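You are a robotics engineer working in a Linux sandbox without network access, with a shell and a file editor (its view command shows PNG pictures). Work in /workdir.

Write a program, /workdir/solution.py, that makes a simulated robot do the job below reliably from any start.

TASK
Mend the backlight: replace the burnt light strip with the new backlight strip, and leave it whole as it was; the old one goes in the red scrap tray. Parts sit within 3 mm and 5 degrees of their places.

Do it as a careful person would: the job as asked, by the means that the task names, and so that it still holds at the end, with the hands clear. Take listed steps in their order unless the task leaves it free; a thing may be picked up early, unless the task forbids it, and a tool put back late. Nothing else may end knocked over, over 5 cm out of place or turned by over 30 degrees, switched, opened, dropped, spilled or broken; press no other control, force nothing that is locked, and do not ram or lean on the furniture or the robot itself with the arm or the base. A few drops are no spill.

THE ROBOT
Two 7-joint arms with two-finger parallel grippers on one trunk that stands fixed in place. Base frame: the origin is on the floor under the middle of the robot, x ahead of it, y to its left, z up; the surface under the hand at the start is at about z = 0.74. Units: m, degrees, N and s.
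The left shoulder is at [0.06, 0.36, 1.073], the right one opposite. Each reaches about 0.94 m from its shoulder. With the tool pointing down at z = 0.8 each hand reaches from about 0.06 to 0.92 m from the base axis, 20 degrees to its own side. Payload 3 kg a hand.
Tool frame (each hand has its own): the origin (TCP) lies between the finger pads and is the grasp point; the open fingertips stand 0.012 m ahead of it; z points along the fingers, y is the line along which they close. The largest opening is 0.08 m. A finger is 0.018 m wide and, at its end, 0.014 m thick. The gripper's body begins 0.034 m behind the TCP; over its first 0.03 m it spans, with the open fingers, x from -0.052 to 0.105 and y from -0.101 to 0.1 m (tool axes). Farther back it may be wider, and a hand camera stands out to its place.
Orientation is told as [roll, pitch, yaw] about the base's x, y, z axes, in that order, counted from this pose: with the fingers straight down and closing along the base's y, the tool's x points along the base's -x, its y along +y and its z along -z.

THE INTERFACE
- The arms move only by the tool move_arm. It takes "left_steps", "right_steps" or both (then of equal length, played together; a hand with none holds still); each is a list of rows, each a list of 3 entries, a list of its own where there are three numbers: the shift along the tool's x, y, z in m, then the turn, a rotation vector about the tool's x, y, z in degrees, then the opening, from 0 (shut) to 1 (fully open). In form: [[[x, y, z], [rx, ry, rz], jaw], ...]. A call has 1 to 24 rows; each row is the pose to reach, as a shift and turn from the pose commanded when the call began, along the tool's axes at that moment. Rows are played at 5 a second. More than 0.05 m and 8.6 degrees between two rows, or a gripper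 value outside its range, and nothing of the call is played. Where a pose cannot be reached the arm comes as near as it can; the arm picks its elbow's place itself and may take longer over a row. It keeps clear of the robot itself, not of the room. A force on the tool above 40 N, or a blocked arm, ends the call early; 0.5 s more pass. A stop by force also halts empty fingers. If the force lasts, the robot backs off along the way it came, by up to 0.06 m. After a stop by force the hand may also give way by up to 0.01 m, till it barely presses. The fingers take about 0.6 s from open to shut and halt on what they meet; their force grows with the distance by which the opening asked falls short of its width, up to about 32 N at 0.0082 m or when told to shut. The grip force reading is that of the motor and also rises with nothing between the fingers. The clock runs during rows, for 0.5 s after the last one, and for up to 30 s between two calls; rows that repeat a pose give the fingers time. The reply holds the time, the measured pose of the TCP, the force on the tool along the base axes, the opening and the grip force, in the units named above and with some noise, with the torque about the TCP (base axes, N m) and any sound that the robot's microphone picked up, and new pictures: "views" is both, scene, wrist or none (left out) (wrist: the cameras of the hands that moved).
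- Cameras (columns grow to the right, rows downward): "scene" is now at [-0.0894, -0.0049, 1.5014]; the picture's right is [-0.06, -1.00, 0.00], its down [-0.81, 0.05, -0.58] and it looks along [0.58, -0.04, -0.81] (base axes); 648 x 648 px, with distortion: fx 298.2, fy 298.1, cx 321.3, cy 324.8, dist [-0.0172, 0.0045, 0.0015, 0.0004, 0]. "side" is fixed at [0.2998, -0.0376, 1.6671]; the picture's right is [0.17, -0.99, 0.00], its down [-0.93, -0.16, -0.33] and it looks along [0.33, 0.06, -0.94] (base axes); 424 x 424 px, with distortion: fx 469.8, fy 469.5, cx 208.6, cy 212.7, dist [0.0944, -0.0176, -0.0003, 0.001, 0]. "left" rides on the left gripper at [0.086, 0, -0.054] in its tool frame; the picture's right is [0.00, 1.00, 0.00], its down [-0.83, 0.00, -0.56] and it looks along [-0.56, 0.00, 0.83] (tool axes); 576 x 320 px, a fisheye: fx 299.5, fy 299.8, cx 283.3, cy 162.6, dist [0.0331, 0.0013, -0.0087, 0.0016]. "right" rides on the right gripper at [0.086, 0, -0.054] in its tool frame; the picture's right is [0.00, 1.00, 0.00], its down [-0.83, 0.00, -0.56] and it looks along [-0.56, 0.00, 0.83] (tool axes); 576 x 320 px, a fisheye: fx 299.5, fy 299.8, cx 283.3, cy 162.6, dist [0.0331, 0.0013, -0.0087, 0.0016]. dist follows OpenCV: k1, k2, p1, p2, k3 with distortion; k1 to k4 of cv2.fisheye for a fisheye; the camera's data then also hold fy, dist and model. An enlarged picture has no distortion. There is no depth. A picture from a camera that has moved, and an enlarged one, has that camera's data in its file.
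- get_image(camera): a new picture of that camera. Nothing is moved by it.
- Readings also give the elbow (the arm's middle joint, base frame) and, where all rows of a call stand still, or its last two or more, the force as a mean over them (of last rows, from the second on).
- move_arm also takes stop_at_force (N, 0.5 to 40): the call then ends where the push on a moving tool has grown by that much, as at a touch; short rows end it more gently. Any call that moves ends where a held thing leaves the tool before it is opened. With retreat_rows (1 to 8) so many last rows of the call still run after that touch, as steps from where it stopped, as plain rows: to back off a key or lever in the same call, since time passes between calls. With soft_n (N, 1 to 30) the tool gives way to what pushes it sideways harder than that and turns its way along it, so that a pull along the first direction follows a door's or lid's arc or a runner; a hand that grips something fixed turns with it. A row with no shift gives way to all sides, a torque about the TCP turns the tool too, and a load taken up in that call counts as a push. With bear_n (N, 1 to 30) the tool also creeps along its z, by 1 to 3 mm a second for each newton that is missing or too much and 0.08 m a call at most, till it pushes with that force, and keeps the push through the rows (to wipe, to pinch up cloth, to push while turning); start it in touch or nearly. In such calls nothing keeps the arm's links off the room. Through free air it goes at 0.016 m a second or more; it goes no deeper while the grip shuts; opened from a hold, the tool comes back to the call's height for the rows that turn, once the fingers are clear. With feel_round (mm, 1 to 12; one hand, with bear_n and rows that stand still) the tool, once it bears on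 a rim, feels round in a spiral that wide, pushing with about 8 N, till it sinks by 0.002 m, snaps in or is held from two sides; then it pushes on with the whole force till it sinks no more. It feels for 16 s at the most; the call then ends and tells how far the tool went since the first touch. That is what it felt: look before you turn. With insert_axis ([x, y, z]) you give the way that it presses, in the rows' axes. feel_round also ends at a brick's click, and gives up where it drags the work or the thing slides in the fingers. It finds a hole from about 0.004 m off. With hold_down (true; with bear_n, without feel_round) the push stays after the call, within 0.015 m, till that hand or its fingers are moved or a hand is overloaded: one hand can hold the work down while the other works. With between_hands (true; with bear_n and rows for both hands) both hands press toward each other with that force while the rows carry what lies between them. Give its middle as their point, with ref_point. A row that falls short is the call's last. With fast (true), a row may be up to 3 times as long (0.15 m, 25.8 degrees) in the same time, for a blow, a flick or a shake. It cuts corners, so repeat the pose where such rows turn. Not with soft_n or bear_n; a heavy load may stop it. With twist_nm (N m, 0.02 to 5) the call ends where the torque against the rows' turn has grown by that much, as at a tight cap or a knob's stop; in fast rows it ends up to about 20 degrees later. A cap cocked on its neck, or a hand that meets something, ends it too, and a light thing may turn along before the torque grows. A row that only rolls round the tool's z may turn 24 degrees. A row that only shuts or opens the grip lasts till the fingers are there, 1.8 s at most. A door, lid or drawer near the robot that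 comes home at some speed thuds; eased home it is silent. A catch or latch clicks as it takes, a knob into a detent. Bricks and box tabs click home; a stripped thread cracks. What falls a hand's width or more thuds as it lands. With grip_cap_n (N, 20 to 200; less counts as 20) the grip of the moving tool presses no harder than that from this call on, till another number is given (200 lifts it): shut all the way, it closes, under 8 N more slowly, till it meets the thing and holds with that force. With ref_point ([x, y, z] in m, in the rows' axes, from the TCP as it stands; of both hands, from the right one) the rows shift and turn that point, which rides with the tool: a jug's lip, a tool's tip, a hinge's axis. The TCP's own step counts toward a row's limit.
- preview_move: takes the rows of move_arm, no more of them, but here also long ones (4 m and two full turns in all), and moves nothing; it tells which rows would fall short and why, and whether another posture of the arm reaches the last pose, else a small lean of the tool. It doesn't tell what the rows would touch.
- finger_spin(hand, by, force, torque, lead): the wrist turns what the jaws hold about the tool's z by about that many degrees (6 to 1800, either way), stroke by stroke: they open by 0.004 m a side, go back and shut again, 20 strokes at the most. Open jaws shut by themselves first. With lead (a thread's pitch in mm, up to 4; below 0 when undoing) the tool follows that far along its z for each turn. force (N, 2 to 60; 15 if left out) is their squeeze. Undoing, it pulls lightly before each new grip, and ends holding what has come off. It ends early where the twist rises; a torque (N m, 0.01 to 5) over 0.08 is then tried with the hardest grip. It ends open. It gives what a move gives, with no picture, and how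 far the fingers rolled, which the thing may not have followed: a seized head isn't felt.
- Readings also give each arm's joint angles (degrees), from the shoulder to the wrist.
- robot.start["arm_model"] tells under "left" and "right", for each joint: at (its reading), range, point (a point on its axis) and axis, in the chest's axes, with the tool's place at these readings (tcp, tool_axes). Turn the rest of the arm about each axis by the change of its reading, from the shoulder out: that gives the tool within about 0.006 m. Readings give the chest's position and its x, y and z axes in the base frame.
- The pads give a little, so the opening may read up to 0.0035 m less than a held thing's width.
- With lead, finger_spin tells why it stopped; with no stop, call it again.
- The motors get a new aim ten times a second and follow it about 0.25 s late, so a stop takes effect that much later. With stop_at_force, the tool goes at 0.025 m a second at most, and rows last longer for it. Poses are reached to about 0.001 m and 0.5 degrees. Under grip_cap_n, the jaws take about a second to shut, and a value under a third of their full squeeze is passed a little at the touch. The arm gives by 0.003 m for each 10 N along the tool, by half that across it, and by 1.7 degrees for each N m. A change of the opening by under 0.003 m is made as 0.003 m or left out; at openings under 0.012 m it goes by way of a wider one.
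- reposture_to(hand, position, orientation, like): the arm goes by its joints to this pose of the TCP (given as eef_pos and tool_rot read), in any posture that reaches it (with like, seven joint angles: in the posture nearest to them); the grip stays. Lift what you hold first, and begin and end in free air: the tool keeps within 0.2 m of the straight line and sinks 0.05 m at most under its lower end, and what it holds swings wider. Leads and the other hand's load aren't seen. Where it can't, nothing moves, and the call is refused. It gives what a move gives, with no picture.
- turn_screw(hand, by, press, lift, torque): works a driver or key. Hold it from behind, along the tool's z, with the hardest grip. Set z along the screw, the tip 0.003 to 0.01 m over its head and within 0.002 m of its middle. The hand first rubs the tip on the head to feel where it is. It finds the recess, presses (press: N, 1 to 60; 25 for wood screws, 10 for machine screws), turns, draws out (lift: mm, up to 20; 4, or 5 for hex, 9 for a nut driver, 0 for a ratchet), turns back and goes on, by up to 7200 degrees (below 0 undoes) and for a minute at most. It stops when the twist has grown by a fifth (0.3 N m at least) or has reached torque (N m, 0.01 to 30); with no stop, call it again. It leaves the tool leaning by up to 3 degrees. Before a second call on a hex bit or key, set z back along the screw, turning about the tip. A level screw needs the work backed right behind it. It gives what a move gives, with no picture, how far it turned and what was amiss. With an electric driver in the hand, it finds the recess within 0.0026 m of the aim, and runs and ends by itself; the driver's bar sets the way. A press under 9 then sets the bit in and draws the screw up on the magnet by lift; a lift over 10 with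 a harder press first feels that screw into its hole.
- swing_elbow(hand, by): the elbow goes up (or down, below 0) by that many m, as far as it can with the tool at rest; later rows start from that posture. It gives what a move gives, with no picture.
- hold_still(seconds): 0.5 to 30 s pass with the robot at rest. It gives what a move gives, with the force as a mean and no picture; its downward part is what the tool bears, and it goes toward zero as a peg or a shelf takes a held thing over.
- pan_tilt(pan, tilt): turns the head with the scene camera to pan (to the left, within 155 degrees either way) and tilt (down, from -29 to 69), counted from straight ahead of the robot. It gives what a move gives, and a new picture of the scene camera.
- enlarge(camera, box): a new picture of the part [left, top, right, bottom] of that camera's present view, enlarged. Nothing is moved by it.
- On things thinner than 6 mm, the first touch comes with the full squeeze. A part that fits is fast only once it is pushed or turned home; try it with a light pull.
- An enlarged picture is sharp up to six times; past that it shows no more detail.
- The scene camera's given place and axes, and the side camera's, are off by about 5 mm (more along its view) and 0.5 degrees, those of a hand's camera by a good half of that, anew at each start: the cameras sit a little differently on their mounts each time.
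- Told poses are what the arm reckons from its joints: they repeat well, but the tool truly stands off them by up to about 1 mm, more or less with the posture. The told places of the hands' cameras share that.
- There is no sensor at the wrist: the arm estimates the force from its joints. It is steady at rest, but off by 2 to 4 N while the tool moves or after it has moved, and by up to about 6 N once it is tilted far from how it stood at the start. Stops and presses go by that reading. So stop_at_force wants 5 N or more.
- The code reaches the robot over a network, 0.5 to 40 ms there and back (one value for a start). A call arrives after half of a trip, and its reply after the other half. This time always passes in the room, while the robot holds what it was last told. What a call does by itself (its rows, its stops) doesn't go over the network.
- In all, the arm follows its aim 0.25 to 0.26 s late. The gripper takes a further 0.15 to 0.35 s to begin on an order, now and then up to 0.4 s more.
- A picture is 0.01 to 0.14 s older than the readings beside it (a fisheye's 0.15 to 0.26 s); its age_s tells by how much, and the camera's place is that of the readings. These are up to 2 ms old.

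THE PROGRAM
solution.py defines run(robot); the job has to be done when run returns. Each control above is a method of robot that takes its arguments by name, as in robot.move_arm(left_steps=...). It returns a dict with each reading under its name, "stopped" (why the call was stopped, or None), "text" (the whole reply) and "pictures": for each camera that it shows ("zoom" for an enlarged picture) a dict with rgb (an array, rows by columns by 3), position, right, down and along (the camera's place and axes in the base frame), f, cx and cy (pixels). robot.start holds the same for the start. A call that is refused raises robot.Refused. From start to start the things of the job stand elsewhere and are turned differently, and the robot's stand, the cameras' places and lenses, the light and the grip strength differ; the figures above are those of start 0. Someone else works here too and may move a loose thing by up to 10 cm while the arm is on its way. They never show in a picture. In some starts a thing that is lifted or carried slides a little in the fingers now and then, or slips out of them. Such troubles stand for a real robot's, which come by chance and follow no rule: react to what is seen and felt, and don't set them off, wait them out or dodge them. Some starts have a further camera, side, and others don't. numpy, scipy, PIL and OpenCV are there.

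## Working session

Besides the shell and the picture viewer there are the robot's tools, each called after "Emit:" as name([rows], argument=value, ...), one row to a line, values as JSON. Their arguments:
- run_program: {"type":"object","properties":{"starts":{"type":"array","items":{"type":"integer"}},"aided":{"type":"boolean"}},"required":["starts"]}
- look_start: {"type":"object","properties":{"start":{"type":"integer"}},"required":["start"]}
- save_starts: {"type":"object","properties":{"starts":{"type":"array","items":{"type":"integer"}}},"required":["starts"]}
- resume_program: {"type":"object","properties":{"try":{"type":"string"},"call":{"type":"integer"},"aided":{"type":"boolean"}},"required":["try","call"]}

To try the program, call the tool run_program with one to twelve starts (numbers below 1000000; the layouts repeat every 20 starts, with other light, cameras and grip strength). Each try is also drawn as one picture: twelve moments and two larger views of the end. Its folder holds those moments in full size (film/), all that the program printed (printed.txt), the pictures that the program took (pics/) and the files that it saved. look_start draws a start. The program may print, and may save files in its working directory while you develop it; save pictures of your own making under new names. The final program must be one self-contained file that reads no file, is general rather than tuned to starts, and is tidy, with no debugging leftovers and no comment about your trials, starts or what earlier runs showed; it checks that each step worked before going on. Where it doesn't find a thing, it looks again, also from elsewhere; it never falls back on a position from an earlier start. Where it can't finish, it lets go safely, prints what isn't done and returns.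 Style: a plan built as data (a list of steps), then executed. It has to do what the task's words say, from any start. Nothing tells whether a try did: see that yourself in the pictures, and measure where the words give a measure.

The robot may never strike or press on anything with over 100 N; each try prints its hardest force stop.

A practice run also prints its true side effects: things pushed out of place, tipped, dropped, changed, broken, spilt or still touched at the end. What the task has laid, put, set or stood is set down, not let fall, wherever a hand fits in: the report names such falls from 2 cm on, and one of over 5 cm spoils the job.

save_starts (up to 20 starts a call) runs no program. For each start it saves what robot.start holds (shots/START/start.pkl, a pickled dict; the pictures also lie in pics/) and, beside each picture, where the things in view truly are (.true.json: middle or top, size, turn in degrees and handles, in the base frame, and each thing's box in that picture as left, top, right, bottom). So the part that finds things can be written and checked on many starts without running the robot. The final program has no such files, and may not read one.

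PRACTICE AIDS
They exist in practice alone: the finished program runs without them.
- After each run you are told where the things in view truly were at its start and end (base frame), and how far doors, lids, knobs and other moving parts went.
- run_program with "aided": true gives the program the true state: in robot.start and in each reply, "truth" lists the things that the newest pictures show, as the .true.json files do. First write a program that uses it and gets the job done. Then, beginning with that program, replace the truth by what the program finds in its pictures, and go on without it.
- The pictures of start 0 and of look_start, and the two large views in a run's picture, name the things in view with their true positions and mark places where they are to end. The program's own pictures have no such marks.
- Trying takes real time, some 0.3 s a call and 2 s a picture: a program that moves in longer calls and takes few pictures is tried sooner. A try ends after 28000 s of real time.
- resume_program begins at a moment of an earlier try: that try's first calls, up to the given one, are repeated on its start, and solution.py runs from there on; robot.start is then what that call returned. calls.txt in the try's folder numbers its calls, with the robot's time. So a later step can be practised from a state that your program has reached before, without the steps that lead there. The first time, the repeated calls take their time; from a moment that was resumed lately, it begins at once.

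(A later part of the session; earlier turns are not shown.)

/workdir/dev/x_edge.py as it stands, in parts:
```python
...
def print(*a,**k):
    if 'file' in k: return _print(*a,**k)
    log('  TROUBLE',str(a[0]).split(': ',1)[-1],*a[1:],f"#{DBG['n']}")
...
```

```bash
cd /workdir && sed -n 262,492p src/g_job.py
```

```text
    def candidates(self, part, view, centre):
        """Two lists of where a part that is astray may lie: by its colour, and by where it was lost."""
        shape, least = (BURNT_STRIP, 0.27) if part is self.burnt else (part.kind.shape, 0.45)
        spots = [spot(view, shape, level(centre, self.board + z), self.surroundings(part)) for z in HEIGHTS]
        spots = [plug_ahead(view, pose) if part.kind is LIGHT else pose for pose, score in spots if score > least]
        yield self.resting_at(part, spots, 0.012)
        yield [rest for pose in [part.pose, *part.trail] for rest in self.resting(part, pose)]

    def sightings(self, part, view, centre):
        """The poses round a centre at which a view shows a part, the likeliest first."""
        shape, things = part.kind.shape, self.surroundings(part)
        twins = [(other, pose) for other, pose in things if other.patch[0] == shape.patch[0]]
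        if part in self.caps:
            pose, score = spot(view, shape, frame(*centre[:2, 3], self.board + 0.006, yaw_of(self.bench)), twins)
            return [pose] if score > 0.32 and self.all_lie(pose[:3, 3], ON_BOARD) else []
        for guesses in self.candidates(part, view, centre):
            fits = [self.fit_part(part, view, guess, spread_of(4, 4, 0.5, 1, 2, 0.1)) for guess in guesses]
            poses = [pose for pose, support in sorted(fits, key=lambda result: -result[1])
                     if support > 0.6 and np.mean(relief(apply(pose, shape.feet), twins, 0) > 0) < 0.4]
            if poses:
                others = [view.in_line(poses[0], self.board + z) for z in HEIGHTS]
                return poses + self.resting(part, poses[0]) + self.resting_at(part, others, 0.004)
        return []

    def track_down(self, part):
        """Look for a part that is astray, first where it was lost, then round about. Gives the likely poses."""
        for x, y, turn in LOOKOUTS:
            centre = frame(x, y) @ part.pose
            poses = self.sightings(part, self.overlook(part.arm, centre, turn), centre)
            if poses:
                return poses
        raise Trouble(f'the {part.name} is not to be seen')

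    def close_view(self, part, pose):
        self.go_home(self.other(part.arm))
        part.arm.opening = OPEN
        part.arm.travel(level(pose) @ part.grip @ part.kind.viewpoint, self.board + CLEAR)
        return part.arm.look()

    def measure_cap(self, cap):
        """Measure a loose support pin by its outline. One that has toppled goes to the arm that can stand it up."""
        near = pose = self.track_down(cap)[0] if cap.astray else cap.pose
        view, was_astray, cap.astray = self.close_view(cap, near), cap.astray, True
        patch = blue_patch(view, apply(near, (0, 0, 0.0075)))
        if patch is None:
            raise Trouble(f'the {cap.name} is not where it was')
        for _ in range(2):
            x, y, tip = stance(view, patch, pose)
            ground = relief(np.array([(x, y, 0)]), self.surroundings(cap), self.board)[0]
            yaw = yaw_of(self.bench) if tip is None else (tip + 90) % 180 - 90
            pose = frame(x, y, min(ground, self.board + 0.016), yaw)
        if norm(gap(near, pose)[:2]) > 0.012:
            raise Trouble(f'the {cap.name} is not where it was')
        cap.kind = PIN_CAP if tip is None else TOPPLED[not -90 <= tip < 90]
        cap.pose, cap.astray = pose, was_astray or tip is not None
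        if tip is not None and cap.arm is not self.diffuser.arm:
            self.hand_over(cap, self.diffuser.arm)
            self.measure_cap(cap)

    def measure(self, part):
        """Measure from close by where a loose part lies."""
        if part in self.caps:
            return self.measure_cap(part)
        guesses = self.track_down(part) if part.astray else [part.pose]
        along = 0.5 if part in self.bars else 3         # a bar's open end shows two edges
        spread = spread_of(3, 3, 0.5, 0.5, 1, 0.1) if part.astray else spread_of(3, along, 0.2, 0.1, 1.5)
        view = self.close_view(part, guesses[0])
        pose, support = best_of(self.fit_part(part, view, guess, spread) for guess in guesses)
        ends = (bar_ends_show(view, part.kind.shape, pose) if part in self.bars
                else ends_show(view, part.kind.shape, pose, self.placed(part) + [(PAN, self.pan)]))
        if support < 0.5 or not (part.astray or ends):
            part.astray = True
            raise Trouble(f'the {part.name} is not where it was')
        part.pose = pose if part.astray else level(pose)

    def take_stock(self):
        """See whether any of the parts that wait on the board has been moved."""
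        for part in self.parts:
            if part.pose is not None and part.park is not None and not part.astray:
                with suppress(Trouble):
                    pose = self.track_down(part)[0]
                    if norm(gap(part.pose, pose)[:2]) > 0.008:
                        part.pose, part.astray = pose, True

    def take_turn(self, arm):
        """Send the other arm away, and measure the pan with this one."""
        self.pan, self.bench = level(self.pan, arm.board), level(self.bench, arm.board)
        x, y, turn = (-0.025, 0.065, 45) if self.seated(self.diffuser) else (0, 0.11, 90)
        for _ in range(3):
            self.go_home(self.other(arm))
            arm.travel(self.over_pan(arm, x, y, 0.125, turn), self.board + CLEAR)
            if self.fit_pan(arm, arm.look(), spread_of(3, 3, 0.2, 0.03, 1.2)):
                return
            view, self.pan = self.locate('pan', PAN if self.seated(self.diffuser) else OPEN_PAN, arm, self.pan)
            self.fit_pan(arm, view, spread_of(6, 6, 0.2, 0.03, 2))
        raise Trouble('the pan cannot be measured')

    # ---- handling one part

    def grip_on(self, part):
        return part.grip @ frame(part.offset if self.at_seat(part) else 0)

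    def close_on(self, part, grip, lowest=0.0, dig=0.0):
        """Come down on a part with the open hand to a pose, feel on by up to dig or stop short at lowest, and grip."""
        arm, depth = part.arm, min(dig, -min(lowest, 0.0065))
        arm.glide(raised(grip, max(0.022, lowest + 0.006)))
        if arm.touch(raised(grip, max(-depth, 0)), 10, 0.025):
            if arm.pose[2, 3] > grip[2, 3] + max(part.kind.dig, 0.008):
                raise Trouble(f'something is in the way of gripping the {part.name}')
        elif depth > MM:
            arm.touch(raised(grip, -depth))
        arm.set_jaws(0)
        if not part.kind.widths[0] < arm.width < part.kind.widths[1]:
            raise Trouble(f'the {part.name} is not between the fingers')

    def take_along(self, part, gripped_at):
        """From now on the gripped part rides with the hand."""
        grip = self.grip_on(part)
        x, _, z = gap(gripped_at, self.place_of(part) @ grip)[:3]
        part.in_hand, part.pose, part.trail = frame(x, 0, z) @ inv(grip), None, ()
        self.link.sounds = ''

    def rest_on_pan(self, arm, x, y, z):
        """Touch the pan with shut fingers, leaning toward the shoulder for reach. Gives the push read in free air."""
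        place = self.pan @ frame(x, y, z + 0.0128)
        away = (place[:3, 3] - arm.shoulder) * [1, 1, 0]
        lean = np.cross(away / norm(away), [0, 0, 1]) * np.interp(norm(away), [0.6, 0.8], [7, 12]) * DEG
        goal = frame(*place[:3, 3]) @ nudge(np.r_[0, 0, 0, lean]) @ frame(yaw=yaw_of(place) - 90 * arm.out) @ DOWN
        arm.opening = 0
        arm.swing(frame(0, 0.06 * arm.out, 0.08) @ goal)
        arm.glide(raised(goal, 0.03))
        arm.glide(raised(goal, 0.006), 0.06, rest=2)
        free = arm.push
        if not arm.touch(raised(goal, -0.006), 6):
            raise Trouble('there is nothing to hold down')
        return free

    def pull_off(self, part):
        """Pull a gripped push fit off the pan, while the other hand holds that down as hard as it needs."""
        arm, helper = part.arm, self.other(part.arm)
        unloaded = self.rest_on_pan(helper, *part.hold)
        gripped_at, start, free = arm.pose, arm.pose[2, 3], arm.push
        self.link.sounds = ''
        for _ in range(45):
            rise, pull, press = arm.pose[2, 3] - start, free - arm.push, helper.push - unloaded
            if 'pop' in self.link.sounds or rise > 0.008 and pull < 3:
                self.take_along(part, gripped_at)
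                helper.move(raised(helper.pose, 0.02), 0.05, bump=True)
                return self.go_home(helper)
            if rise > 0.018:
                break
            if press < 8 or rise > 0.0015 and press < min(2 * pull + 6, 32):
                helper.move(raised(helper.aim, -0.001), 0.01, rest=2, bump=True)
            else:
                arm.move(raised(arm.aim, 0.001), 0.005, rest=1, bump=True)
        arm.move(raised(arm.aim, start - arm.aim[2, 3]), 0.015)
        raise Trouble(f'the {part.name} does not come off')

    def take_out(self, part):
        """Grip a part that is in its seat, and free it."""
        arm, grip = part.arm, self.place_of(part) @ self.grip_on(part)
        arm.opening = OPEN
        if part.kind.snap:
            arm.swing(raised(grip, 0.08))
            self.close_on(part, grip)
            self.pull_off(part)
        else:
            arm.travel(raised(grip, 0.08), self.board + CLEAR)
            self.close_on(part, grip)
            self.take_along(part, arm.pose)

    def hand_over(self, cap, arm):
        cap.arm, cap.grip = arm, grip_for(arm, *CAP_GRIP)

    def press_on(self, part, aside=0.0):
        """Touch the top of a loose part with shut fingers, in its middle or so far aside along its x."""
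        arm, height = part.arm, relief(np.zeros((1, 3)), [(part.kind.shape, np.eye(4))], 0)[0]
        top = arm.handy(level(part.pose) @ frame(aside, 0, height + 0.012) @ DOWN)
        arm.opening = 0
        arm.travel(raised(top, 0.012), self.board + CLEAR)
        arm.touch(raised(top, -0.006), 6)

    def drag(self, part, place):
        """Slide a loose part to a place, under the fingertips."""
        arm, shift = part.arm, (place - part.pose)[:2, 3]
        self.press_on(part)
        arm.move(frame(*shift * (1 + 0.004 / max(norm(shift), MM))) @ arm.aim, 0.03, bump=True, bear_n=8)
        self.link.lose_aims()
        part.pose, part.trail = frame(*shift) @ part.pose, ()

    def pick_up(self, part):
        """Grip a loose part, or slide it clear if the fingers have no room.

        One that was astray stays so till it is set down."""
        self.measure(part)
        arm, rough, part.astray = part.arm, part.astray or not self.has_room(part, part.pose), True
        if part.kind.snap and self.at_seat(part):
            part.pose = self.pan @ part.seat
            self.take_out(part)
        else:
            grip = self.best_grip(part) if rough else part.pose @ part.grip
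            lowest = self.lowest(part, grip)
            if lowest > 0.0065 and part not in self.caps:
                place = self.room_near(part, raised(part.pose, 0.002), sliding=True)
                if norm((place - part.pose)[:2, 3]) > MM:
                    self.drag(part, place)
                    raise Trouble(f'the {part.name} had to be slid clear first')
            if part.park is None:
                part.park = inv(self.bench) @ level(part.pose)
            arm.glide(raised(grip, 0.055))
            self.close_on(part, grip, lowest, part.kind.dig * rough)
            self.take_along(part, arm.pose)
        part.astray = rough
        if rough:
            part.strayed = True
            arm.glide(raised(arm.aim, 0.02), 0.04)

    def check_hold(self, part):
        """Make sure that a carried part is still in the fingers, and measure how it sits there. Gives the view."""
        view = part.arm.look()
        if part.kind.snap and self.link.snapped:
            raise Trouble(f'the {part.name} has snapped on to the pan')
        if part.arm.width < part.kind.widths[0]:
            raise Trouble(f'the {part.name} has left the fingers')
        if part.kind.play is not None:
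            held, slid = (self.fit_part(part, view, raised(self.place_of(part), -slide), part.kind.play)
                          for slide in (0, 0.005))
            pose, support = slid if slid[1] > held[1] + 0.1 else held
            if support > 0.5:
                part.in_hand = inv(part.arm.pose) @ pose
```

```bash
cd /workdir && cat dev/endsheet.py; cat dev/x_short.py; cat mkd.sh; ls runs | tail -8; ls runs/044*
```

```text
"""endsheet.py RUN : last open-pan view and final view of each start"""
import sys,glob,cv2,numpy as np
rows=[]
for d in sorted(glob.glob(f'/workdir/runs/{sys.argv[1]}_*')):
    fs=sorted(glob.glob(d+'/pics/*_right.png'),key=lambda f:int(f.split('/')[-1].split('_')[0]))
    def blobs(f):
        im=np.log(cv2.GaussianBlur(cv2.imread(f).astype(np.float32),(0,0),1)+8)
        b=(im[...,0]-im[...,2]>.3)&(im[...,0]-im[...,1]>.1)
        n,l,st,c=cv2.connectedComponentsWithStats(b.astype(np.uint8))
        return sum(40<a<900 and .5<w/h<2 and a>.5*w*h and 150<x<430 for (x,_,w,h,a) in st[1:])
    op=next(f for f in fs[::-1] if blobs(f)>=4)
    a=cv2.imread(op)[:,128:448].copy(); b=cv2.imread(fs[-1])[:,90:486].copy()
    cv2.putText(a,d.split('start')[1]+' '+op.split('/')[-1],(4,16),0,.5,(0,255,255),1)
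    rows.append(np.hstack([a,b]))
if len(rows)%2: rows.append(rows[-1]*0)
cv2.imwrite('/workdir/v/a.png',np.vstack([np.hstack(rows[i:i+2]) for i in range(0,len(rows),2)]))

# experiment: only take the bars off
_plan=Job.plan
Job.plan=lambda self:_plan(self)[:8]
#!/bin/bash
cat /workdir/src/*.py /workdir/dev/z_debug.py "$@" > /workdir/solution.py; python -m pyflakes /workdir/solution.py 2>/dev/null; python -c "import sys; sys.path.insert(0,'/workdir'); import solution"
044_start64
044_start65
044_start66
044_start67
044_start68
044_start69
044_start70
045_start68
runs/044_start61:
calls.txt
film
film.png
pics
printed.txt
solution.py

runs/044_start62:
calls.txt
film
film.png
pics
printed.txt
solution.py

runs/044_start63:
calls.txt
film
film.png
pics
printed.txt
solution.py

runs/044_start64:
calls.txt
film
film.png
pics
printed.txt
solution.py

runs/044_start65:
calls.txt
film
film.png
pics
printed.txt
solution.py

runs/044_start66:
calls.txt
film
film.png
pics
printed.txt
solution.py

runs/044_start67:
calls.txt
film
film.png
pics
printed.txt
solution.py

runs/044_start68:
calls.txt
film
film.png
pics
printed.txt
solution.py

runs/044_start69:
calls.txt
film
film.png
pics
printed.txt
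solution.py

runs/044_start70:
calls.txt
film
film.png
pics
printed.txt
solution.py
```

```bash
cd /workdir && sed -i 's/    op=next(f for f in fs\[::-1\] if blobs(f)>=4)/    op=next((f for f in fs[::-1] if blobs(f)>=4),None)\n    if op is None: continue/' dev/endsheet.py && python dev/endsheet.py 044 && python -c "
import cv2;print(cv2.imread('/workdir/v/a.png').shape)"; cat runs/044_start68/printed.txt | head -40
```

```text
(1600, 1432, 3)
Could not take off the diffuser: the pan cannot be measured.
Could not take off the diffuser: the pan cannot be measured.
Could not take off the diffuser: something is in the way of gripping the diffuser.
Could not take off the diffuser: something is in the way of gripping the diffuser.
Could not take off the diffuser: something is in the way of gripping the diffuser.
Could not take off the diffuser: something is in the way of gripping the diffuser.
Could not take off the diffuser: something is in the way of gripping the diffuser.
Could not take off the diffuser: something is in the way of gripping the diffuser.
Could not take off the diffuser: something is in the way of gripping the diffuser.
Could not take off the diffuser: something is in the way of gripping the diffuser.
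Not done: take off the diffuser; find the burnt strip; take off the left support pin; take off the right support pin; scrap the burnt strip; put in the new strip; put in the right support pin; put in the left support pin; put in the diffuser; put in the far rim bar; put in the near rim bar; put in the left rim bar; put in the right rim bar; look the backlight over
```

View /workdir/v/a.png

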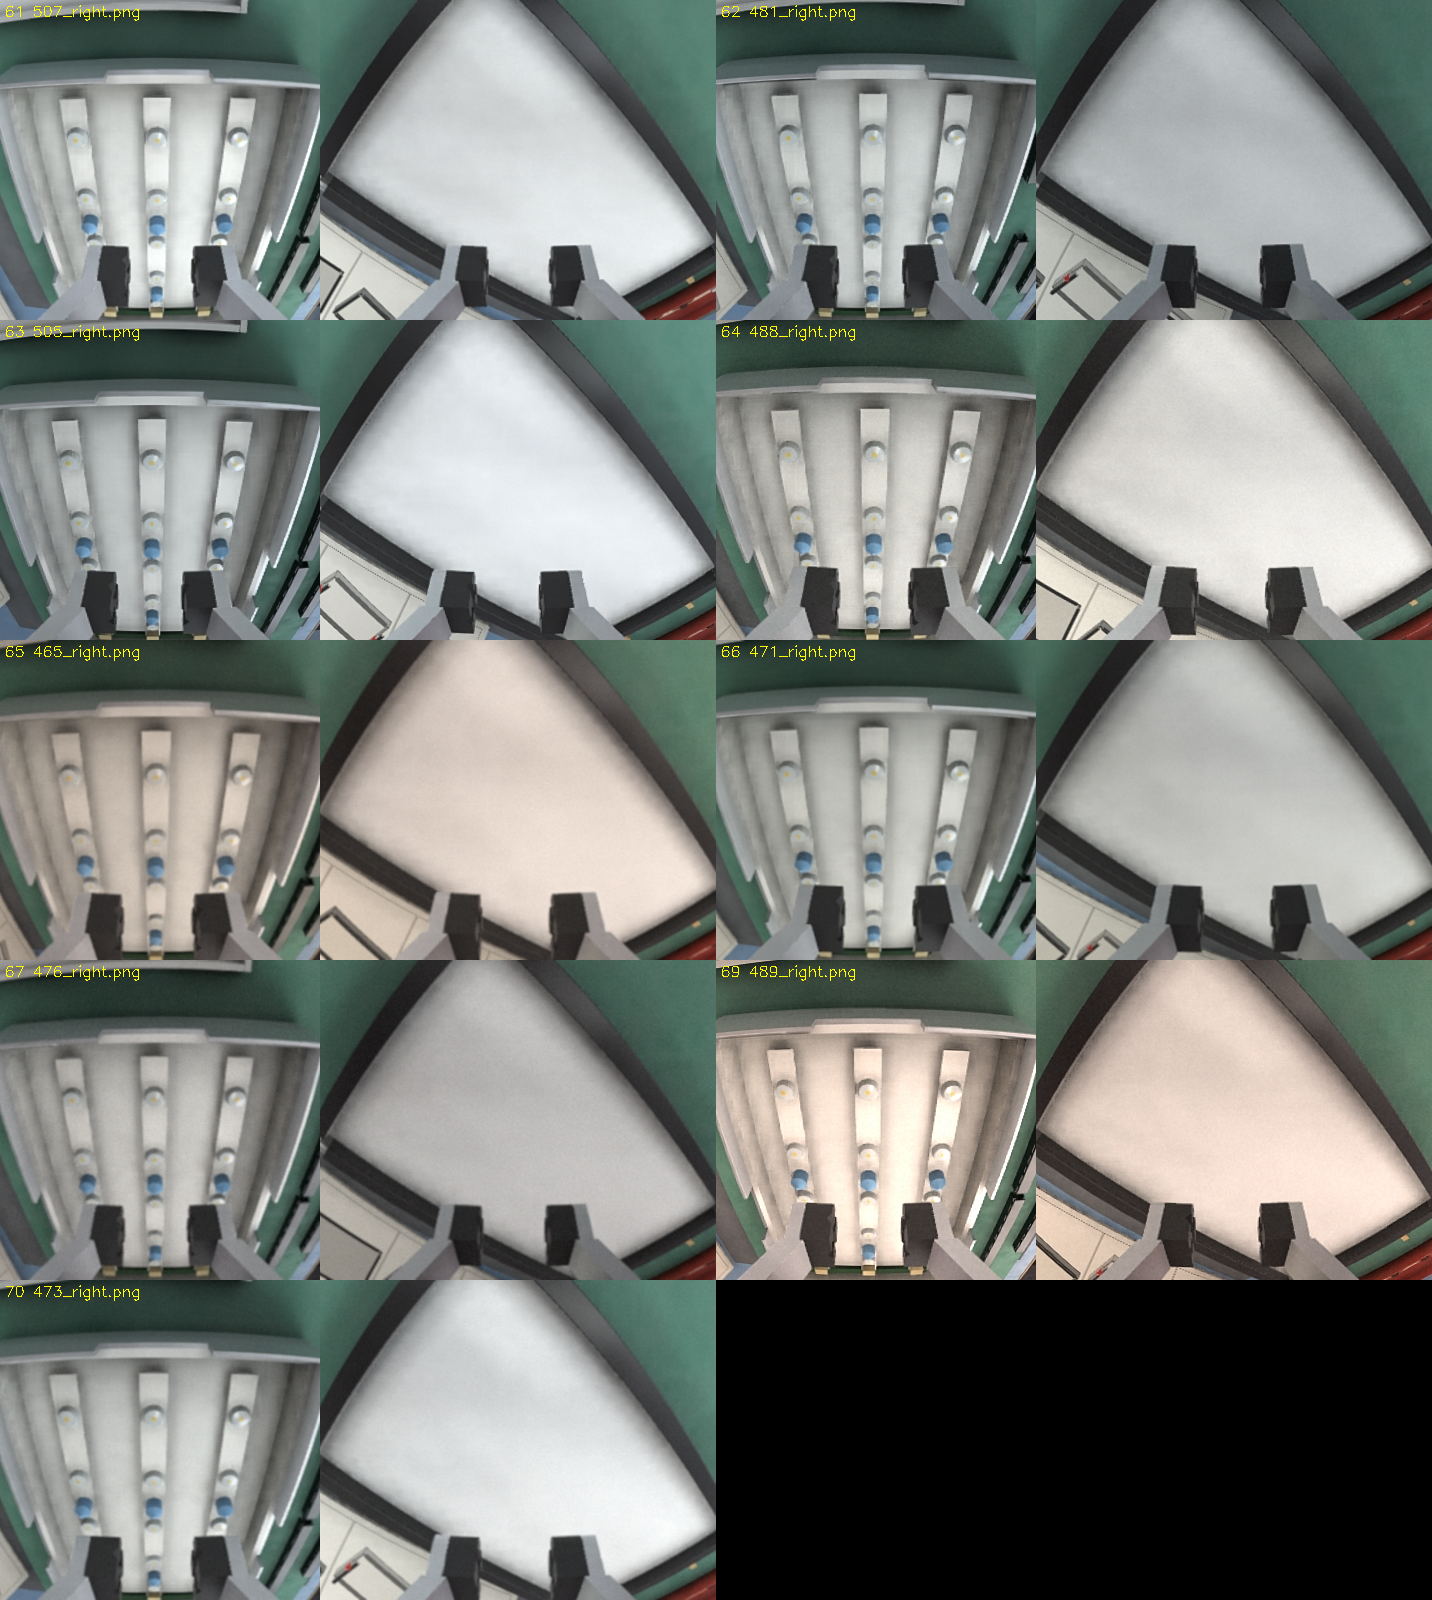

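```bash
cd /workdir && cat dev/t21.py; cat dev/hv.py; cat dev/z_debug.py; ls runs | sed 's/_start.*//' | uniq -c | tail -30
```

```text
# slides in the fingers: truth errors of held parts
import glob,re,sys
for d in sorted(sum((glob.glob(f'runs/{int(r):03d}_*') for r in sys.argv[1:]),[])):
    step=''; out=[]; last=''
    for l in open(d+'/log.txt'):
        if l.startswith('=='): w=l.split(); step=w[1][:3]+'-'+''.join(x[0] for x in w[2:-2])
        if 'left the tool' in l and 'TROUBLE' not in l: out.append(f'{step} SLIP')
        m=re.match(r'  (held|hold) (#\d+)?.*T\((\S+),(\S+),(\S+) yaw (\S+) tilt (\S+)\)',l)
        if m:
            x,y,z=map(int,m.group(3,4,5)); t=int(m[7])
            lim=(5 if step.endswith('-d') else 2) if not step.startswith(('set-nrb','set-frb')) else 12
            if max(abs(x),abs(y))>2 or abs(z)>lim:
                s=f"{step} ({x},{y},{z} t{t})"
                if s!=last: out.append(s+(m[2] or ''))
                last=s
    print(d[5:],' '.join(out)[:600])
"""views of held parts rebuilt from a try's pictures"""
import sys,re,json,ast; sys.path.insert(0,'/workdir/dev')
from fv import *
from geo1 import loadpic
def trace(run):
    T={}
    for l in open(rundir(run)+'/trace.txt'):
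        m=re.findall(r"\('([lr])', (\[.*?\]), (\[.*?\]), (\[.*?\]), ([-\d.e]+)\)",l)
        T[int(l.split()[0])]={s:(frame(*ast.literal_eval(p),*ast.literal_eval(r)[::-1])@DOWN,float(w)) for s,p,r,f,w in m}
    return T
class Run:
    def __init__(s,run): s.run=run; s.T=trace(run); s.F=fits(run); s.d=rundir(run); s.P=dict(zip([int(l.split()[0]) for l in open(s.d+'/trace.txt') if ' get_image ' in l],[f for f in sorted(glob.glob(s.d+'/pics/*t.png'),key=lambda f:int(f.split('/')[-1].split('_')[0])) if '/000_' not in f]))
    def pic(s,n):
        f=s.P[n]; return loadpic(f),'l' if 'left' in f else 'r'
    def view(s,n):
        p,side=s.pic(n); tool,w=s.T[n][side]
        ref=[d for d in s.F[12:] if s.pic(d['n'])[1]==side][0]; q,_=s.pic(ref['n'])
        mount=inv(camera_frame(q,s.T[ref['n']][side][0][:3,3]))@ref['pose']
        class A: width=w; pose=tool
        return View(p,camera_frame(p,tool[:3,3])@mount,[Arm.fingers(A)]),tool
    def pan(s,n): return level([d for d in s.F if d['n']<=n and len(d['group'][0][0]['voids']) and d['support']>.7][-1]['result'])


# ======================= practice instrumentation (not part of the final program) =======================
import pickle, re, traceback, functools
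def log(*a):
    with open('log.txt','a') as f: print(*a,file=f)
def sh(g): return '['+' '.join(f'{v:.1f}' for v in g[:3]*1e3)+' | '+' '.join(f'{v:.2f}' for v in g[3:]/DEG)+']'
DBG={'n':0,'truth':[],'job':None,'seen':{},'fits':0,'spots':0}
TN={'right rim bar':'short','left rim bar':'short','near rim bar':'long','far rim bar':'long','diffuser':'diffuser','left support pin':'pin','right support pin':'pin','burnt strip':'burnt','new strip':'new back','pan':'backlight pan','tray':'red scrap'}
def true_of(name,pose):
    ts=[t for t in DBG['truth'] if TN.get(name,name) in t['name']]
    if not ts: return None
    return min(ts,key=lambda t:0 if pose is None else norm(np.array(t['centre'][:2])-pose[:2,3]))
def tr(name,pose):
    t=true_of(name,pose)
    if not t or t.get('old'): return ''
    return f"T({(t['centre'][0]-pose[0,3])*1e3:.0f},{(t['centre'][1]-pose[1,3])*1e3:.0f},{(t['foot_top_z'][0]-pose[2,3])*1e3:.0f} yaw {(t['yaw']-yaw_of(pose)+45)%90-45:.0f} tilt {t['tilt']})"
_call=Link.call
def call(self,control,**a):
    DBG['n']+=1
    try: r=_call(self,control,**a)
    except self.robot.Refused as e: log('  REFUSED',control,a.get('hand'),a.get('position'),e); raise
    if r.get('truth'):
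        names={t['name'] for t in r['truth']}
        DBG['truth']=r['truth']+[dict(t,old=True) for t in (DBG['truth'] or self.robot.start.get('truth') or []) if t['name'] not in names]
        for t in r['truth']:
            if any(k in t['name'] for k in ('pan','red scrap','leaflet','cloth')):
                v=np.array(t['centre']); o=DBG['seen'].get(t['name'])
                if o is not None and norm(v-o)>0.0065: log('  ## MOVED',t['name'],np.round((v-o)*1e3),t.get('yaw'))
                DBG['seen'][t['name']]=v
    ex=[l for l in r['text'].split('\n') if not l.startswith(('left_','right_','clock','chest','head ')) and 'joints allow' not in l and 'stops so far' not in l and 'picture' not in l]
    ex=' | '.join(ex)
    if ex and control in('move_arm','reposture_to','hold_still','swing_elbow') and ('heard' in ex or control!='hold_still' and 'as much as was asked' not in ex): log(f"  #{DBG['n']} t={r['clock']}",ex[:260])
    with open('trace.txt','a') as f:
        g=self.readings; print(DBG['n'],g['clock'],control,*[(s[0],g[s+'_eef_pos'],g[s+'_tool_rot'],g[s+'_wrist_force'],g[s+'_gripper_width']) for s in ('left','right')],ex[:400],g['left_elbow'],g['right_elbow'],file=f)
    return r
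Link.call=call
def vdump(view):
    if not hasattr(view,'png'): view.png=cv2.imencode('.png',view.rgb.astype(np.uint8))[1]
    return dict(n=DBG['n'],png=view.png,told=view.pose,pose=view.pose,focal=view.focal,centre=view.centre,model=view.model,dist=view.dist,fingers=[(dict(boxes=s.boxes),p) for s,p in view.fingers],truth=DBG['truth'])
_fit=fit
def fit(view,group,guess,spread,blockers):
    pose,s=_fit(view,group,guess,spread,blockers); DBG['last']=(gap(guess,pose),s,len(Edges(view,group,pose,blockers).points),pose); DBG['fits']+=1
    with open('fits.pkl','ab') as f: pickle.dump(dict(vdump(view),group=[(dict(s.__dict__),p) for s,p in group],guess=guess,spread=spread,blockers=[(dict(boxes=s.boxes),p) for s,p in blockers],result=pose,support=s),f)
    if group[0][0] is TRAY: log('  tray',lastfit('tray'))
    return pose,s
_spot=spot
def spot(view,shape,near,blockers,reach=0.15):
    pose,s=_spot(view,shape,near,blockers,reach)
    name=[n for n,x in (('pan',PAN),('pan',OPEN_PAN),('tray',TRAY),('strip',STRIP),('burnt',BURNT_STRIP),('long',LONG_BAR),('short',SHORT_BAR),('pin',CAP),('diffuser',DIFFUSER)) if x is shape][0]
    with open('spots.pkl','ab') as f: pickle.dump(dict(vdump(view),shape=dict(shape.__dict__),near=near,reach=reach,blockers=[(dict(boxes=s.boxes,patch=s.patch),p) for s,p in blockers],result=pose,score=s),f)
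    log(f"  spot {name} #{DBG['n']} p{DBG['spots']} s={s:.2f} {sh(gap(near,pose))} {tr(name,pose)}"); DBG['spots']+=1
    return pose,s
def wrap(name,after=None,before=None):
    f=getattr(Job,name)
    @functools.wraps(f)
    def g(self,*a,**k):
        if before: before(self,*a)
        r=f(self,*a,**k)
        if after: after(self,r,*a)
        return r
    setattr(Job,name,g)
def lastfit(n): g,s,c,p=DBG['last']; return f"#{DBG['n']} f{DBG['fits']-1} {sh(g)} s={s:.2f}/{c} {tr(n,p)}"
wrap('fit_pan',lambda j,r,arm,*a:log('  pan',arm.side[0],lastfit('pan')))
wrap('fit_part',lambda j,r,p,*a:p.in_hand is None and log('  held' if p.in_hand is not None else '  part',lastfit(p.name),f'w={p.arm.width*1e3:.1f}'))
wrap('calibrate_camera',lambda j,r,arm:log('  fix',sh(gap(np.eye(4),arm.fix)),'pan',np.round(j.pan[:3,3],4)))
wrap('carry_out',before=lambda j,n,a,*s:log(f"== {a.__name__} {getattr(s[0],'name',getattr(s[0],'side','')) if s else ''} #{DBG['n']} t={j.link.readings['clock']}"))
wrap('let_go',before=lambda j,p,q:log(f"  let go z={(j.place_of(p)[2,3]-j.board)*1e3:.1f}"))
wrap('check_hold',lambda j,r,p:log('  hold',f"#{DBG['n']} f{DBG['fits']-2}",sh(gap(np.eye(4),p.grip@p.in_hand)),tr(p.name,j.place_of(p)),f'w={p.arm.width*1e3:.1f}','ASKEW'*bool(p.astray)))
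wrap('find_burnt_strip',lambda j,r:log('  ROW',j.row))
wrap('track_down',lambda j,r,p:log('  GUESSES',p.name,[(np.round((inv(j.bench)@g)[:3,3]*1e3).astype(int).tolist(),round(yaw_of(g))) for g in r]))
_yellow=yellowness
def yellowness(*a):
    y=_yellow(*a); log(f'    yellow {y:.2f}'); return y
_peck=Job.peck
def peck(self,part,goal):
    arm=part.arm; touch=arm.touch
    def t(*a,**k):
        r=touch(*a,**k); log('  touch',sh(gap(goal,self.place_of(part))),f'F={arm.push:.0f}'); return r
    arm.touch=t
    try: r=_peck(self,part,goal)
    finally: del arm.touch
    log('  home' if r else '  miss',sh(gap(goal,self.place_of(part))),f'F={arm.push:.0f}'); return r
Job.peck=peck
_swing=Arm.swing
def swing(self,goal):
    _swing(self,goal); DBG.setdefault('sw'+self.side,[]).append((self.pose-goal)[:3,3]*1e3)
Arm.swing=swing
_pull=Job.pull_off
def pull(self,part):
    arm=part.arm; h=self.other(arm); f0=arm.push; z0=arm.pose[2,3]; rec=[]; mv=arm.move
    def move(*a,**k):
        rec.append((round(f0-arm.push),round(h.push),round(float(arm.pose[2,3]-z0)*1e3,1))); return mv(*a,**k)
    arm.move=move
    try: _pull(self,part)
    finally: del arm.move; log('  PULL',part.name,'max',max([r[0] for r in rec]+[0]),'last',rec[-2:],'n',len(rec))
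Job.pull_off=pull
_print=print
def print(*a,**k):
    if 'file' not in k: log('  TROUBLE',str(a[0]).split(': ',1)[-1],*a[1:],f"#{DBG['n']}")
    _print(*a,**k)
_run=run
def run(robot):
    try: _run(robot); log('END',robot.hold_still(seconds=.5)['clock'],[(np.round(np.mean(DBG[k],0),2),np.round(np.std(DBG[k],0),2)) for k in ('swleft','swright') if k in DBG])
    except Exception: log('CRASH',traceback.format_exc()[-900:])
_td=Job.track_down
def track_down(self,part):
    try: return _td(self,part)
    finally:
        t=true_of(part.name,part.pose)
        if t: log('  TRUE',part.name,np.round(apply(inv(self.bench),[*t['centre'][:2],t['foot_top_z'][0]])*1e3).astype(int).tolist(),'h',round((t['foot_top_z'][1]-t['foot_top_z'][0])*1e3),'yaw',t['yaw'],'tilt',t['tilt'],'old'*bool(t.get('old')))
Job.track_down=track_down
wrap('drag',lambda j,r,p,*q:log(f"  DRAG F={p.arm.push:.0f} to",np.round((inv(j.bench)@p.pose)[:3,3]*1e3).astype(int).tolist()))

_ends=ends_show
def ends_show(*a):
    r=_ends(*a)
    if not r: log('  TROUBLE ends do not show')
    return r

_mv=Arm.move; _gl=Arm.glide
def ev(*a):
    with open('moves.pkl','ab') as f: pickle.dump(a,f)
def mv(self,goal,speed=0.2,rest=0,bump=False,**o):
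    a=self.aim
    try: r=_mv(self,goal,speed,rest,bump,**o)
    except Trouble: ev(self.side,'lost',DBG['n'],a,self.aim,self.pose,speed,goal); raise
    ev(self.side,'move' if not r['stopped'] else 'touch' if 'stop_at_force' in o and 'the force on the tool' in r['stopped'] else 'lost',DBG['n'],a,self.aim,self.pose,speed,goal); return r
def gl(self,*a,**k):
    _gl(self,*a,**k); ev(self.side,'glide',DBG['n'],None,self.aim,self.pose,0,None)
Arm.move=mv; Arm.glide=gl
_sw2=Arm.swing
def sw2(self,goal):
    _sw2(self,goal); ev(self.side,'swing',DBG['n'],None,self.aim,self.pose,0,goal)
Arm.swing=sw2
_la=Link.lose_aims
def la(self):
    _la(self)
    for a in self.arms: ev(a.side,'reset',DBG['n'],None,a.aim,a.pose,0,None)
Link.lose_aims=la
wrap('feel_diffuser',lambda j,r,*a:log(f'  felt {(r-j.board)*1e3:.1f}'))
_stance=stance
def stance(view,patch,near):
    r=_stance(view,patch,near); p=frame(r[0],r[1],near[2,3]); t=true_of('pin',p) or {}
    with open('caps.pkl','ab') as f: pickle.dump(dict(vdump(view),near=near,result=r),f)
    if DBG.get('stn')!=DBG['n']: log(f"  {'cap' if r[2] is None and t.get('tilt',0)<20 else 'STANCE'} #{DBG['n']} tip {r[2]} {sh(gap(near,p))[:-18]}]",tr('pin',p),t.get('yaw'))
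    DBG['stn']=DBG['n']; return r
wrap('best_grip',lambda j,r,p:log('  GRIP',sh(gap(p.pose@p.grip,r)),f'low {j.lowest(p,r)*1e3:.1f}'))
wrap('take_stock',before=lambda j:log('  STOCK'))
wrap('tip_over',before=lambda j,c:log('  TIP',c.kind.leans,f"#{DBG['n']}"))
wrap('stand_up',before=lambda j,c:log('  STAND UP',f"#{DBG['n']}"),after=lambda j,r,c:log('  STOOD'))
      2 016
      1 017
      1 018
      1 019
      1 020
      1 021
      4 022
      6 023
      2 024
     10 025
      6 026
      8 027
      1 028
     12 029
      1 030
      8 031
     10 032
     10 033
     10 034
      4 035
      4 036
      4 037
     10 038
     10 039
     10 040
      4 041
      4 042
     10 043
     10 044
      1 045
```

```bash
cd /workdir && cat src/f_arm.py
```

```text
# ---------------------------------------------------------------- the arms

WIDEST = 0.08                                                   # the fingers' opening
SLOP = np.diag(spread_of(0.4, 0.4, 0.4, 0.15, 0.15) ** 2)       # how a tool's reading scatters round its aim


class Trouble(Exception):
    """A step did not go as it should."""


class Link:
    """The robot, with its latest readings."""

    def __init__(self, robot):
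        self.robot, self.readings, self.sounds = robot, robot.start, ''
        self.arms = Arm(self, 'left'), Arm(self, 'right')

    def call(self, control, **arguments):
        reply = getattr(self.robot, control)(**arguments)
        self.readings = {**self.readings, **reply}
        self.sounds += ''.join(line for line in reply['text'].splitlines() if line.startswith('heard'))
        return reply

    @property
    def snapped(self):
        """Whether a push fit has been heard to go on, and not to come off since."""
        return self.sounds.rfind('snap') > self.sounds.rfind('pop')

    def lose_aims(self):
        """After a stop, the poses commanded are the measured ones."""
        for arm in self.arms:
            arm.aim, arm.doubt = arm.pose, SLOP


class Arm:
    """One arm. aim is the pose last commanded, round which the tool sticks and slips; doubt is its covariance."""

    def __init__(self, link, side):
        self.link, self.side = link, side
        self.out = 1 if side == 'left' else -1
        self.model = link.robot.start['arm_model'][side]
        self.shoulder = np.add(self.model['point'][0], link.readings['chest position'])
        self.aim, self.origin, self.doubt = self.pose, self.pose, SLOP
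        self.opening = min(self.width, WIDEST)
        picture = link.robot.start['pictures'][side]
        self.mount = inv(camera_frame(picture, self.pose[:3, 3])) @ View(picture).pose
        self.fix, self.board = np.eye(4), None

    def reading(self, name):
        return self.link.readings[f'{self.side}_{name}']

    @property
    def pose(self):
        return frame(*self.reading('eef_pos'), *self.reading('tool_rot')[::-1]) @ DOWN

    @property
    def width(self):
        return self.reading('gripper_width')

    @property
    def push(self):
        """The upward force on the tool."""
        return self.reading('wrist_force')[2]

    def advance(self, step, slop):
        """Note that the aim has made a step. A doubt of its axes turns into one of its place on the way."""
        back = inv(nudge(step))
        carry = np.kron(np.eye(2), back[:3, :3])
        carry[:3, 3:] = np.cross(np.eye(3), back[:3, 3]) @ back[:3, :3]
        self.aim, self.doubt = self.aim @ nudge(step), carry @ self.doubt @ carry.T + slop

    def move(self, goal, speed=0.2, rest=0, bump=False, **options):
        """Go straight to a pose. Gives the reply; its 'stopped' is set only by a touch that was asked for."""
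        while True:
            self.origin, way = self.aim, gap(self.aim, goal)
            count = int(np.ceil(max(norm(way[:3]) * 5 / speed, norm(way[3:]) / (8 * DEG), 0.5)))
            played = min(count, 24 - rest)
            shares = [k / count for k in range(1, played + 1)] + [1] * (rest if played == count else 0)
            rows = [[(way[:3] * share).tolist(), (way[3:] * share / DEG).tolist(), self.opening / WIDEST]
                    for share in shares]
            reply = self.link.call('move_arm', **{f'{self.side}_steps': rows}, **options)
            stopped = reply['stopped']
            if stopped and 'stop_at_force' in options and 'the force on the tool' in stopped:
                self.advance(way * (gap(self.aim, self.pose)[:3] @ way[:3]) / (way[:3] @ way[:3]), SLOP / 2)
                return reply
            if stopped or 'out of reach' in reply['text']:
                self.link.lose_aims()
                if bump and 'passed its limit' in str(stopped):
                    return reply
                raise Trouble(stopped or f'the {self.side} arm cannot reach')
            self.advance(way * played / count, SLOP / 25)
            if played == count:
                return reply

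    def trail(self):
        """The poses that the tool passed on the last 40 mm of its latest move."""
        back = gap(self.pose, self.origin)
        whole = norm(back[:3])
        return [self.pose @ nudge(back * length / whole) for length in (0.01, 0.02, 0.03, 0.04) if length < whole]

    def glide(self, goal, speed=0.2, rest=0):
        """Move through free air, where the tool's reading also tells where the aim truly lies."""
        self.move(goal, speed, rest)
        miss = gap(self.aim, self.pose)
        if miss @ inv(self.doubt + SLOP) @ miss > 50:
            self.doubt = 30 * SLOP
        gain = self.doubt @ inv(self.doubt + SLOP)
        self.aim, self.doubt = self.aim @ nudge(gain @ miss), self.doubt - gain @ self.doubt

    def rise_to(self, height, speed=0.2):
        if self.aim[2, 3] < height:
            self.glide(raised(self.aim, height - self.aim[2, 3]), speed)

    def unfold(self, height):
        """Rise to a height, and draw away from the shoulder, near which the arm would meet itself."""
        with suppress(Trouble):
            self.rise_to(height, 0.1)
        away = (self.aim[:3, 3] - self.shoulder)[:2]
        if norm(away) < 0.37:
            self.glide(frame(*away * (0.39 / norm(away) - 1), max(height - self.aim[2, 3], 0)) @ self.aim, 0.1)

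    def travel(self, goal, height):
        """Go to a pose with the empty hand, crossing at this height or over it."""
        self.rise_to(height)
        if abs(gap(self.aim, goal)[5]) > 145 * DEG:         # the short way round may lie past the wrist's limit
            self.glide(frame(*self.aim[:3, 3], -55 * self.out) @ DOWN)
        if goal[2, 3] < height:
            self.glide(raised(goal, height - goal[2, 3]))
        self.glide(goal)

    def handy(self, pose):
        """Of a tool pose and the same half a turn round, the one that the wrist reaches with ease."""
        return pose if -40 <= -self.out * yaw_of(pose @ DOWN) < 140 else pose @ frame(yaw=180)

    def touch(self, goal, force=5, speed=0.008):
        """Feel the way to a pose; tells whether something was met."""
        return bool(self.move(goal, speed, stop_at_force=force)['stopped'])

    def set_jaws(self, opening):
        self.opening = opening
        for _ in range(3):
            if not self.move(self.aim, rest=1, bump=True)['stopped']:
                break

    def look(self):
        """A picture from the hand's camera, once the hand is at rest.

        The camera's place is reckoned from the tool's, so that a steady error of that reading cancels out."""
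        self.link.call('hold_still', seconds=0.6)
        picture = self.link.call('get_image', camera=self.side)['pictures'][self.side]
        return View(picture, camera_frame(picture, self.pose[:3, 3]) @ self.mount @ self.fix, [self.fingers()])

    def fingers(self):
        """The fingers, as something that hides what is behind them."""
        half = self.width / MM / 2
        boxes = [box(10, *sorted((side * (half - 1), side * (half + 17))), -12, 13) for side in (-1, 1)]
        boxes += [box(12, *sorted((side * (half + 3), side * (half + 45))), -50, -8) for side in (-1, 1)]
        return Shape(boxes), self.pose

    def links(self, angles):
        """The tool's pose and the places of the joints at these joint angles."""
        pose, joints = frame(*self.link.readings['chest position']), []
        for axis, point, turn in zip(self.model['axis'], self.model['point'], np.subtract(angles, self.model['at'])):
            joints.append(apply(pose, point))
            pose = pose @ frame(*point) @ nudge(np.r_[0, 0, 0, np.multiply(axis, turn * DEG)]) @ inv(frame(*point))
        tool = frame(*self.model['tcp'])
        tool[:3, :3] = np.transpose(self.model['tool_axes'])
        return pose @ tool, joints

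    def elbow_out_angles(self, goal):
        """Joint angles that reach a pose with the elbow swung 40 degrees away from the other arm."""
        def misses(angles):
            tool, joints = self.links(angles)
            reach, elbow = joints[5] - joints[1], joints[3] - joints[1]
            left = np.cross([0, 0, 1], reach)
            swing = np.arctan2(self.out * elbow @ left, elbow @ np.cross(reach / norm(reach), left))
            return np.r_[gap(tool, goal) * [1000, 1000, 1000, 300, 300, 300], 0.2 * (swing / DEG - 40)]

        low, high = np.transpose(self.model['range'])
        low[1] = 0
        start = [-10, 35, 40, 120, -35, 45, 20 + 0.9 * self.out * yaw_of(goal @ DOWN)]
        return least_squares(misses, start, bounds=(low + 4, high - 4)).x

    def swing(self, goal):
        """Go to a pose well above the work with the elbow out, which leaves room for the other arm."""
        orientation = Rotation.from_matrix((goal @ DOWN)[:3, :3]).as_euler('xyz', degrees=True)
        for _ in range(2):
            try:
                reply = self.link.call('reposture_to', hand=self.side, position=goal[:3, 3].tolist(),
                                       orientation=orientation.tolist(), like=self.elbow_out_angles(goal).tolist())
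            except self.link.robot.Refused:
                self.glide(goal)
                continue
            if reply['stopped']:
                self.link.lose_aims()
                raise Trouble(reply['stopped'])
            self.aim, self.doubt = goal, SLOP / 10
            return
```

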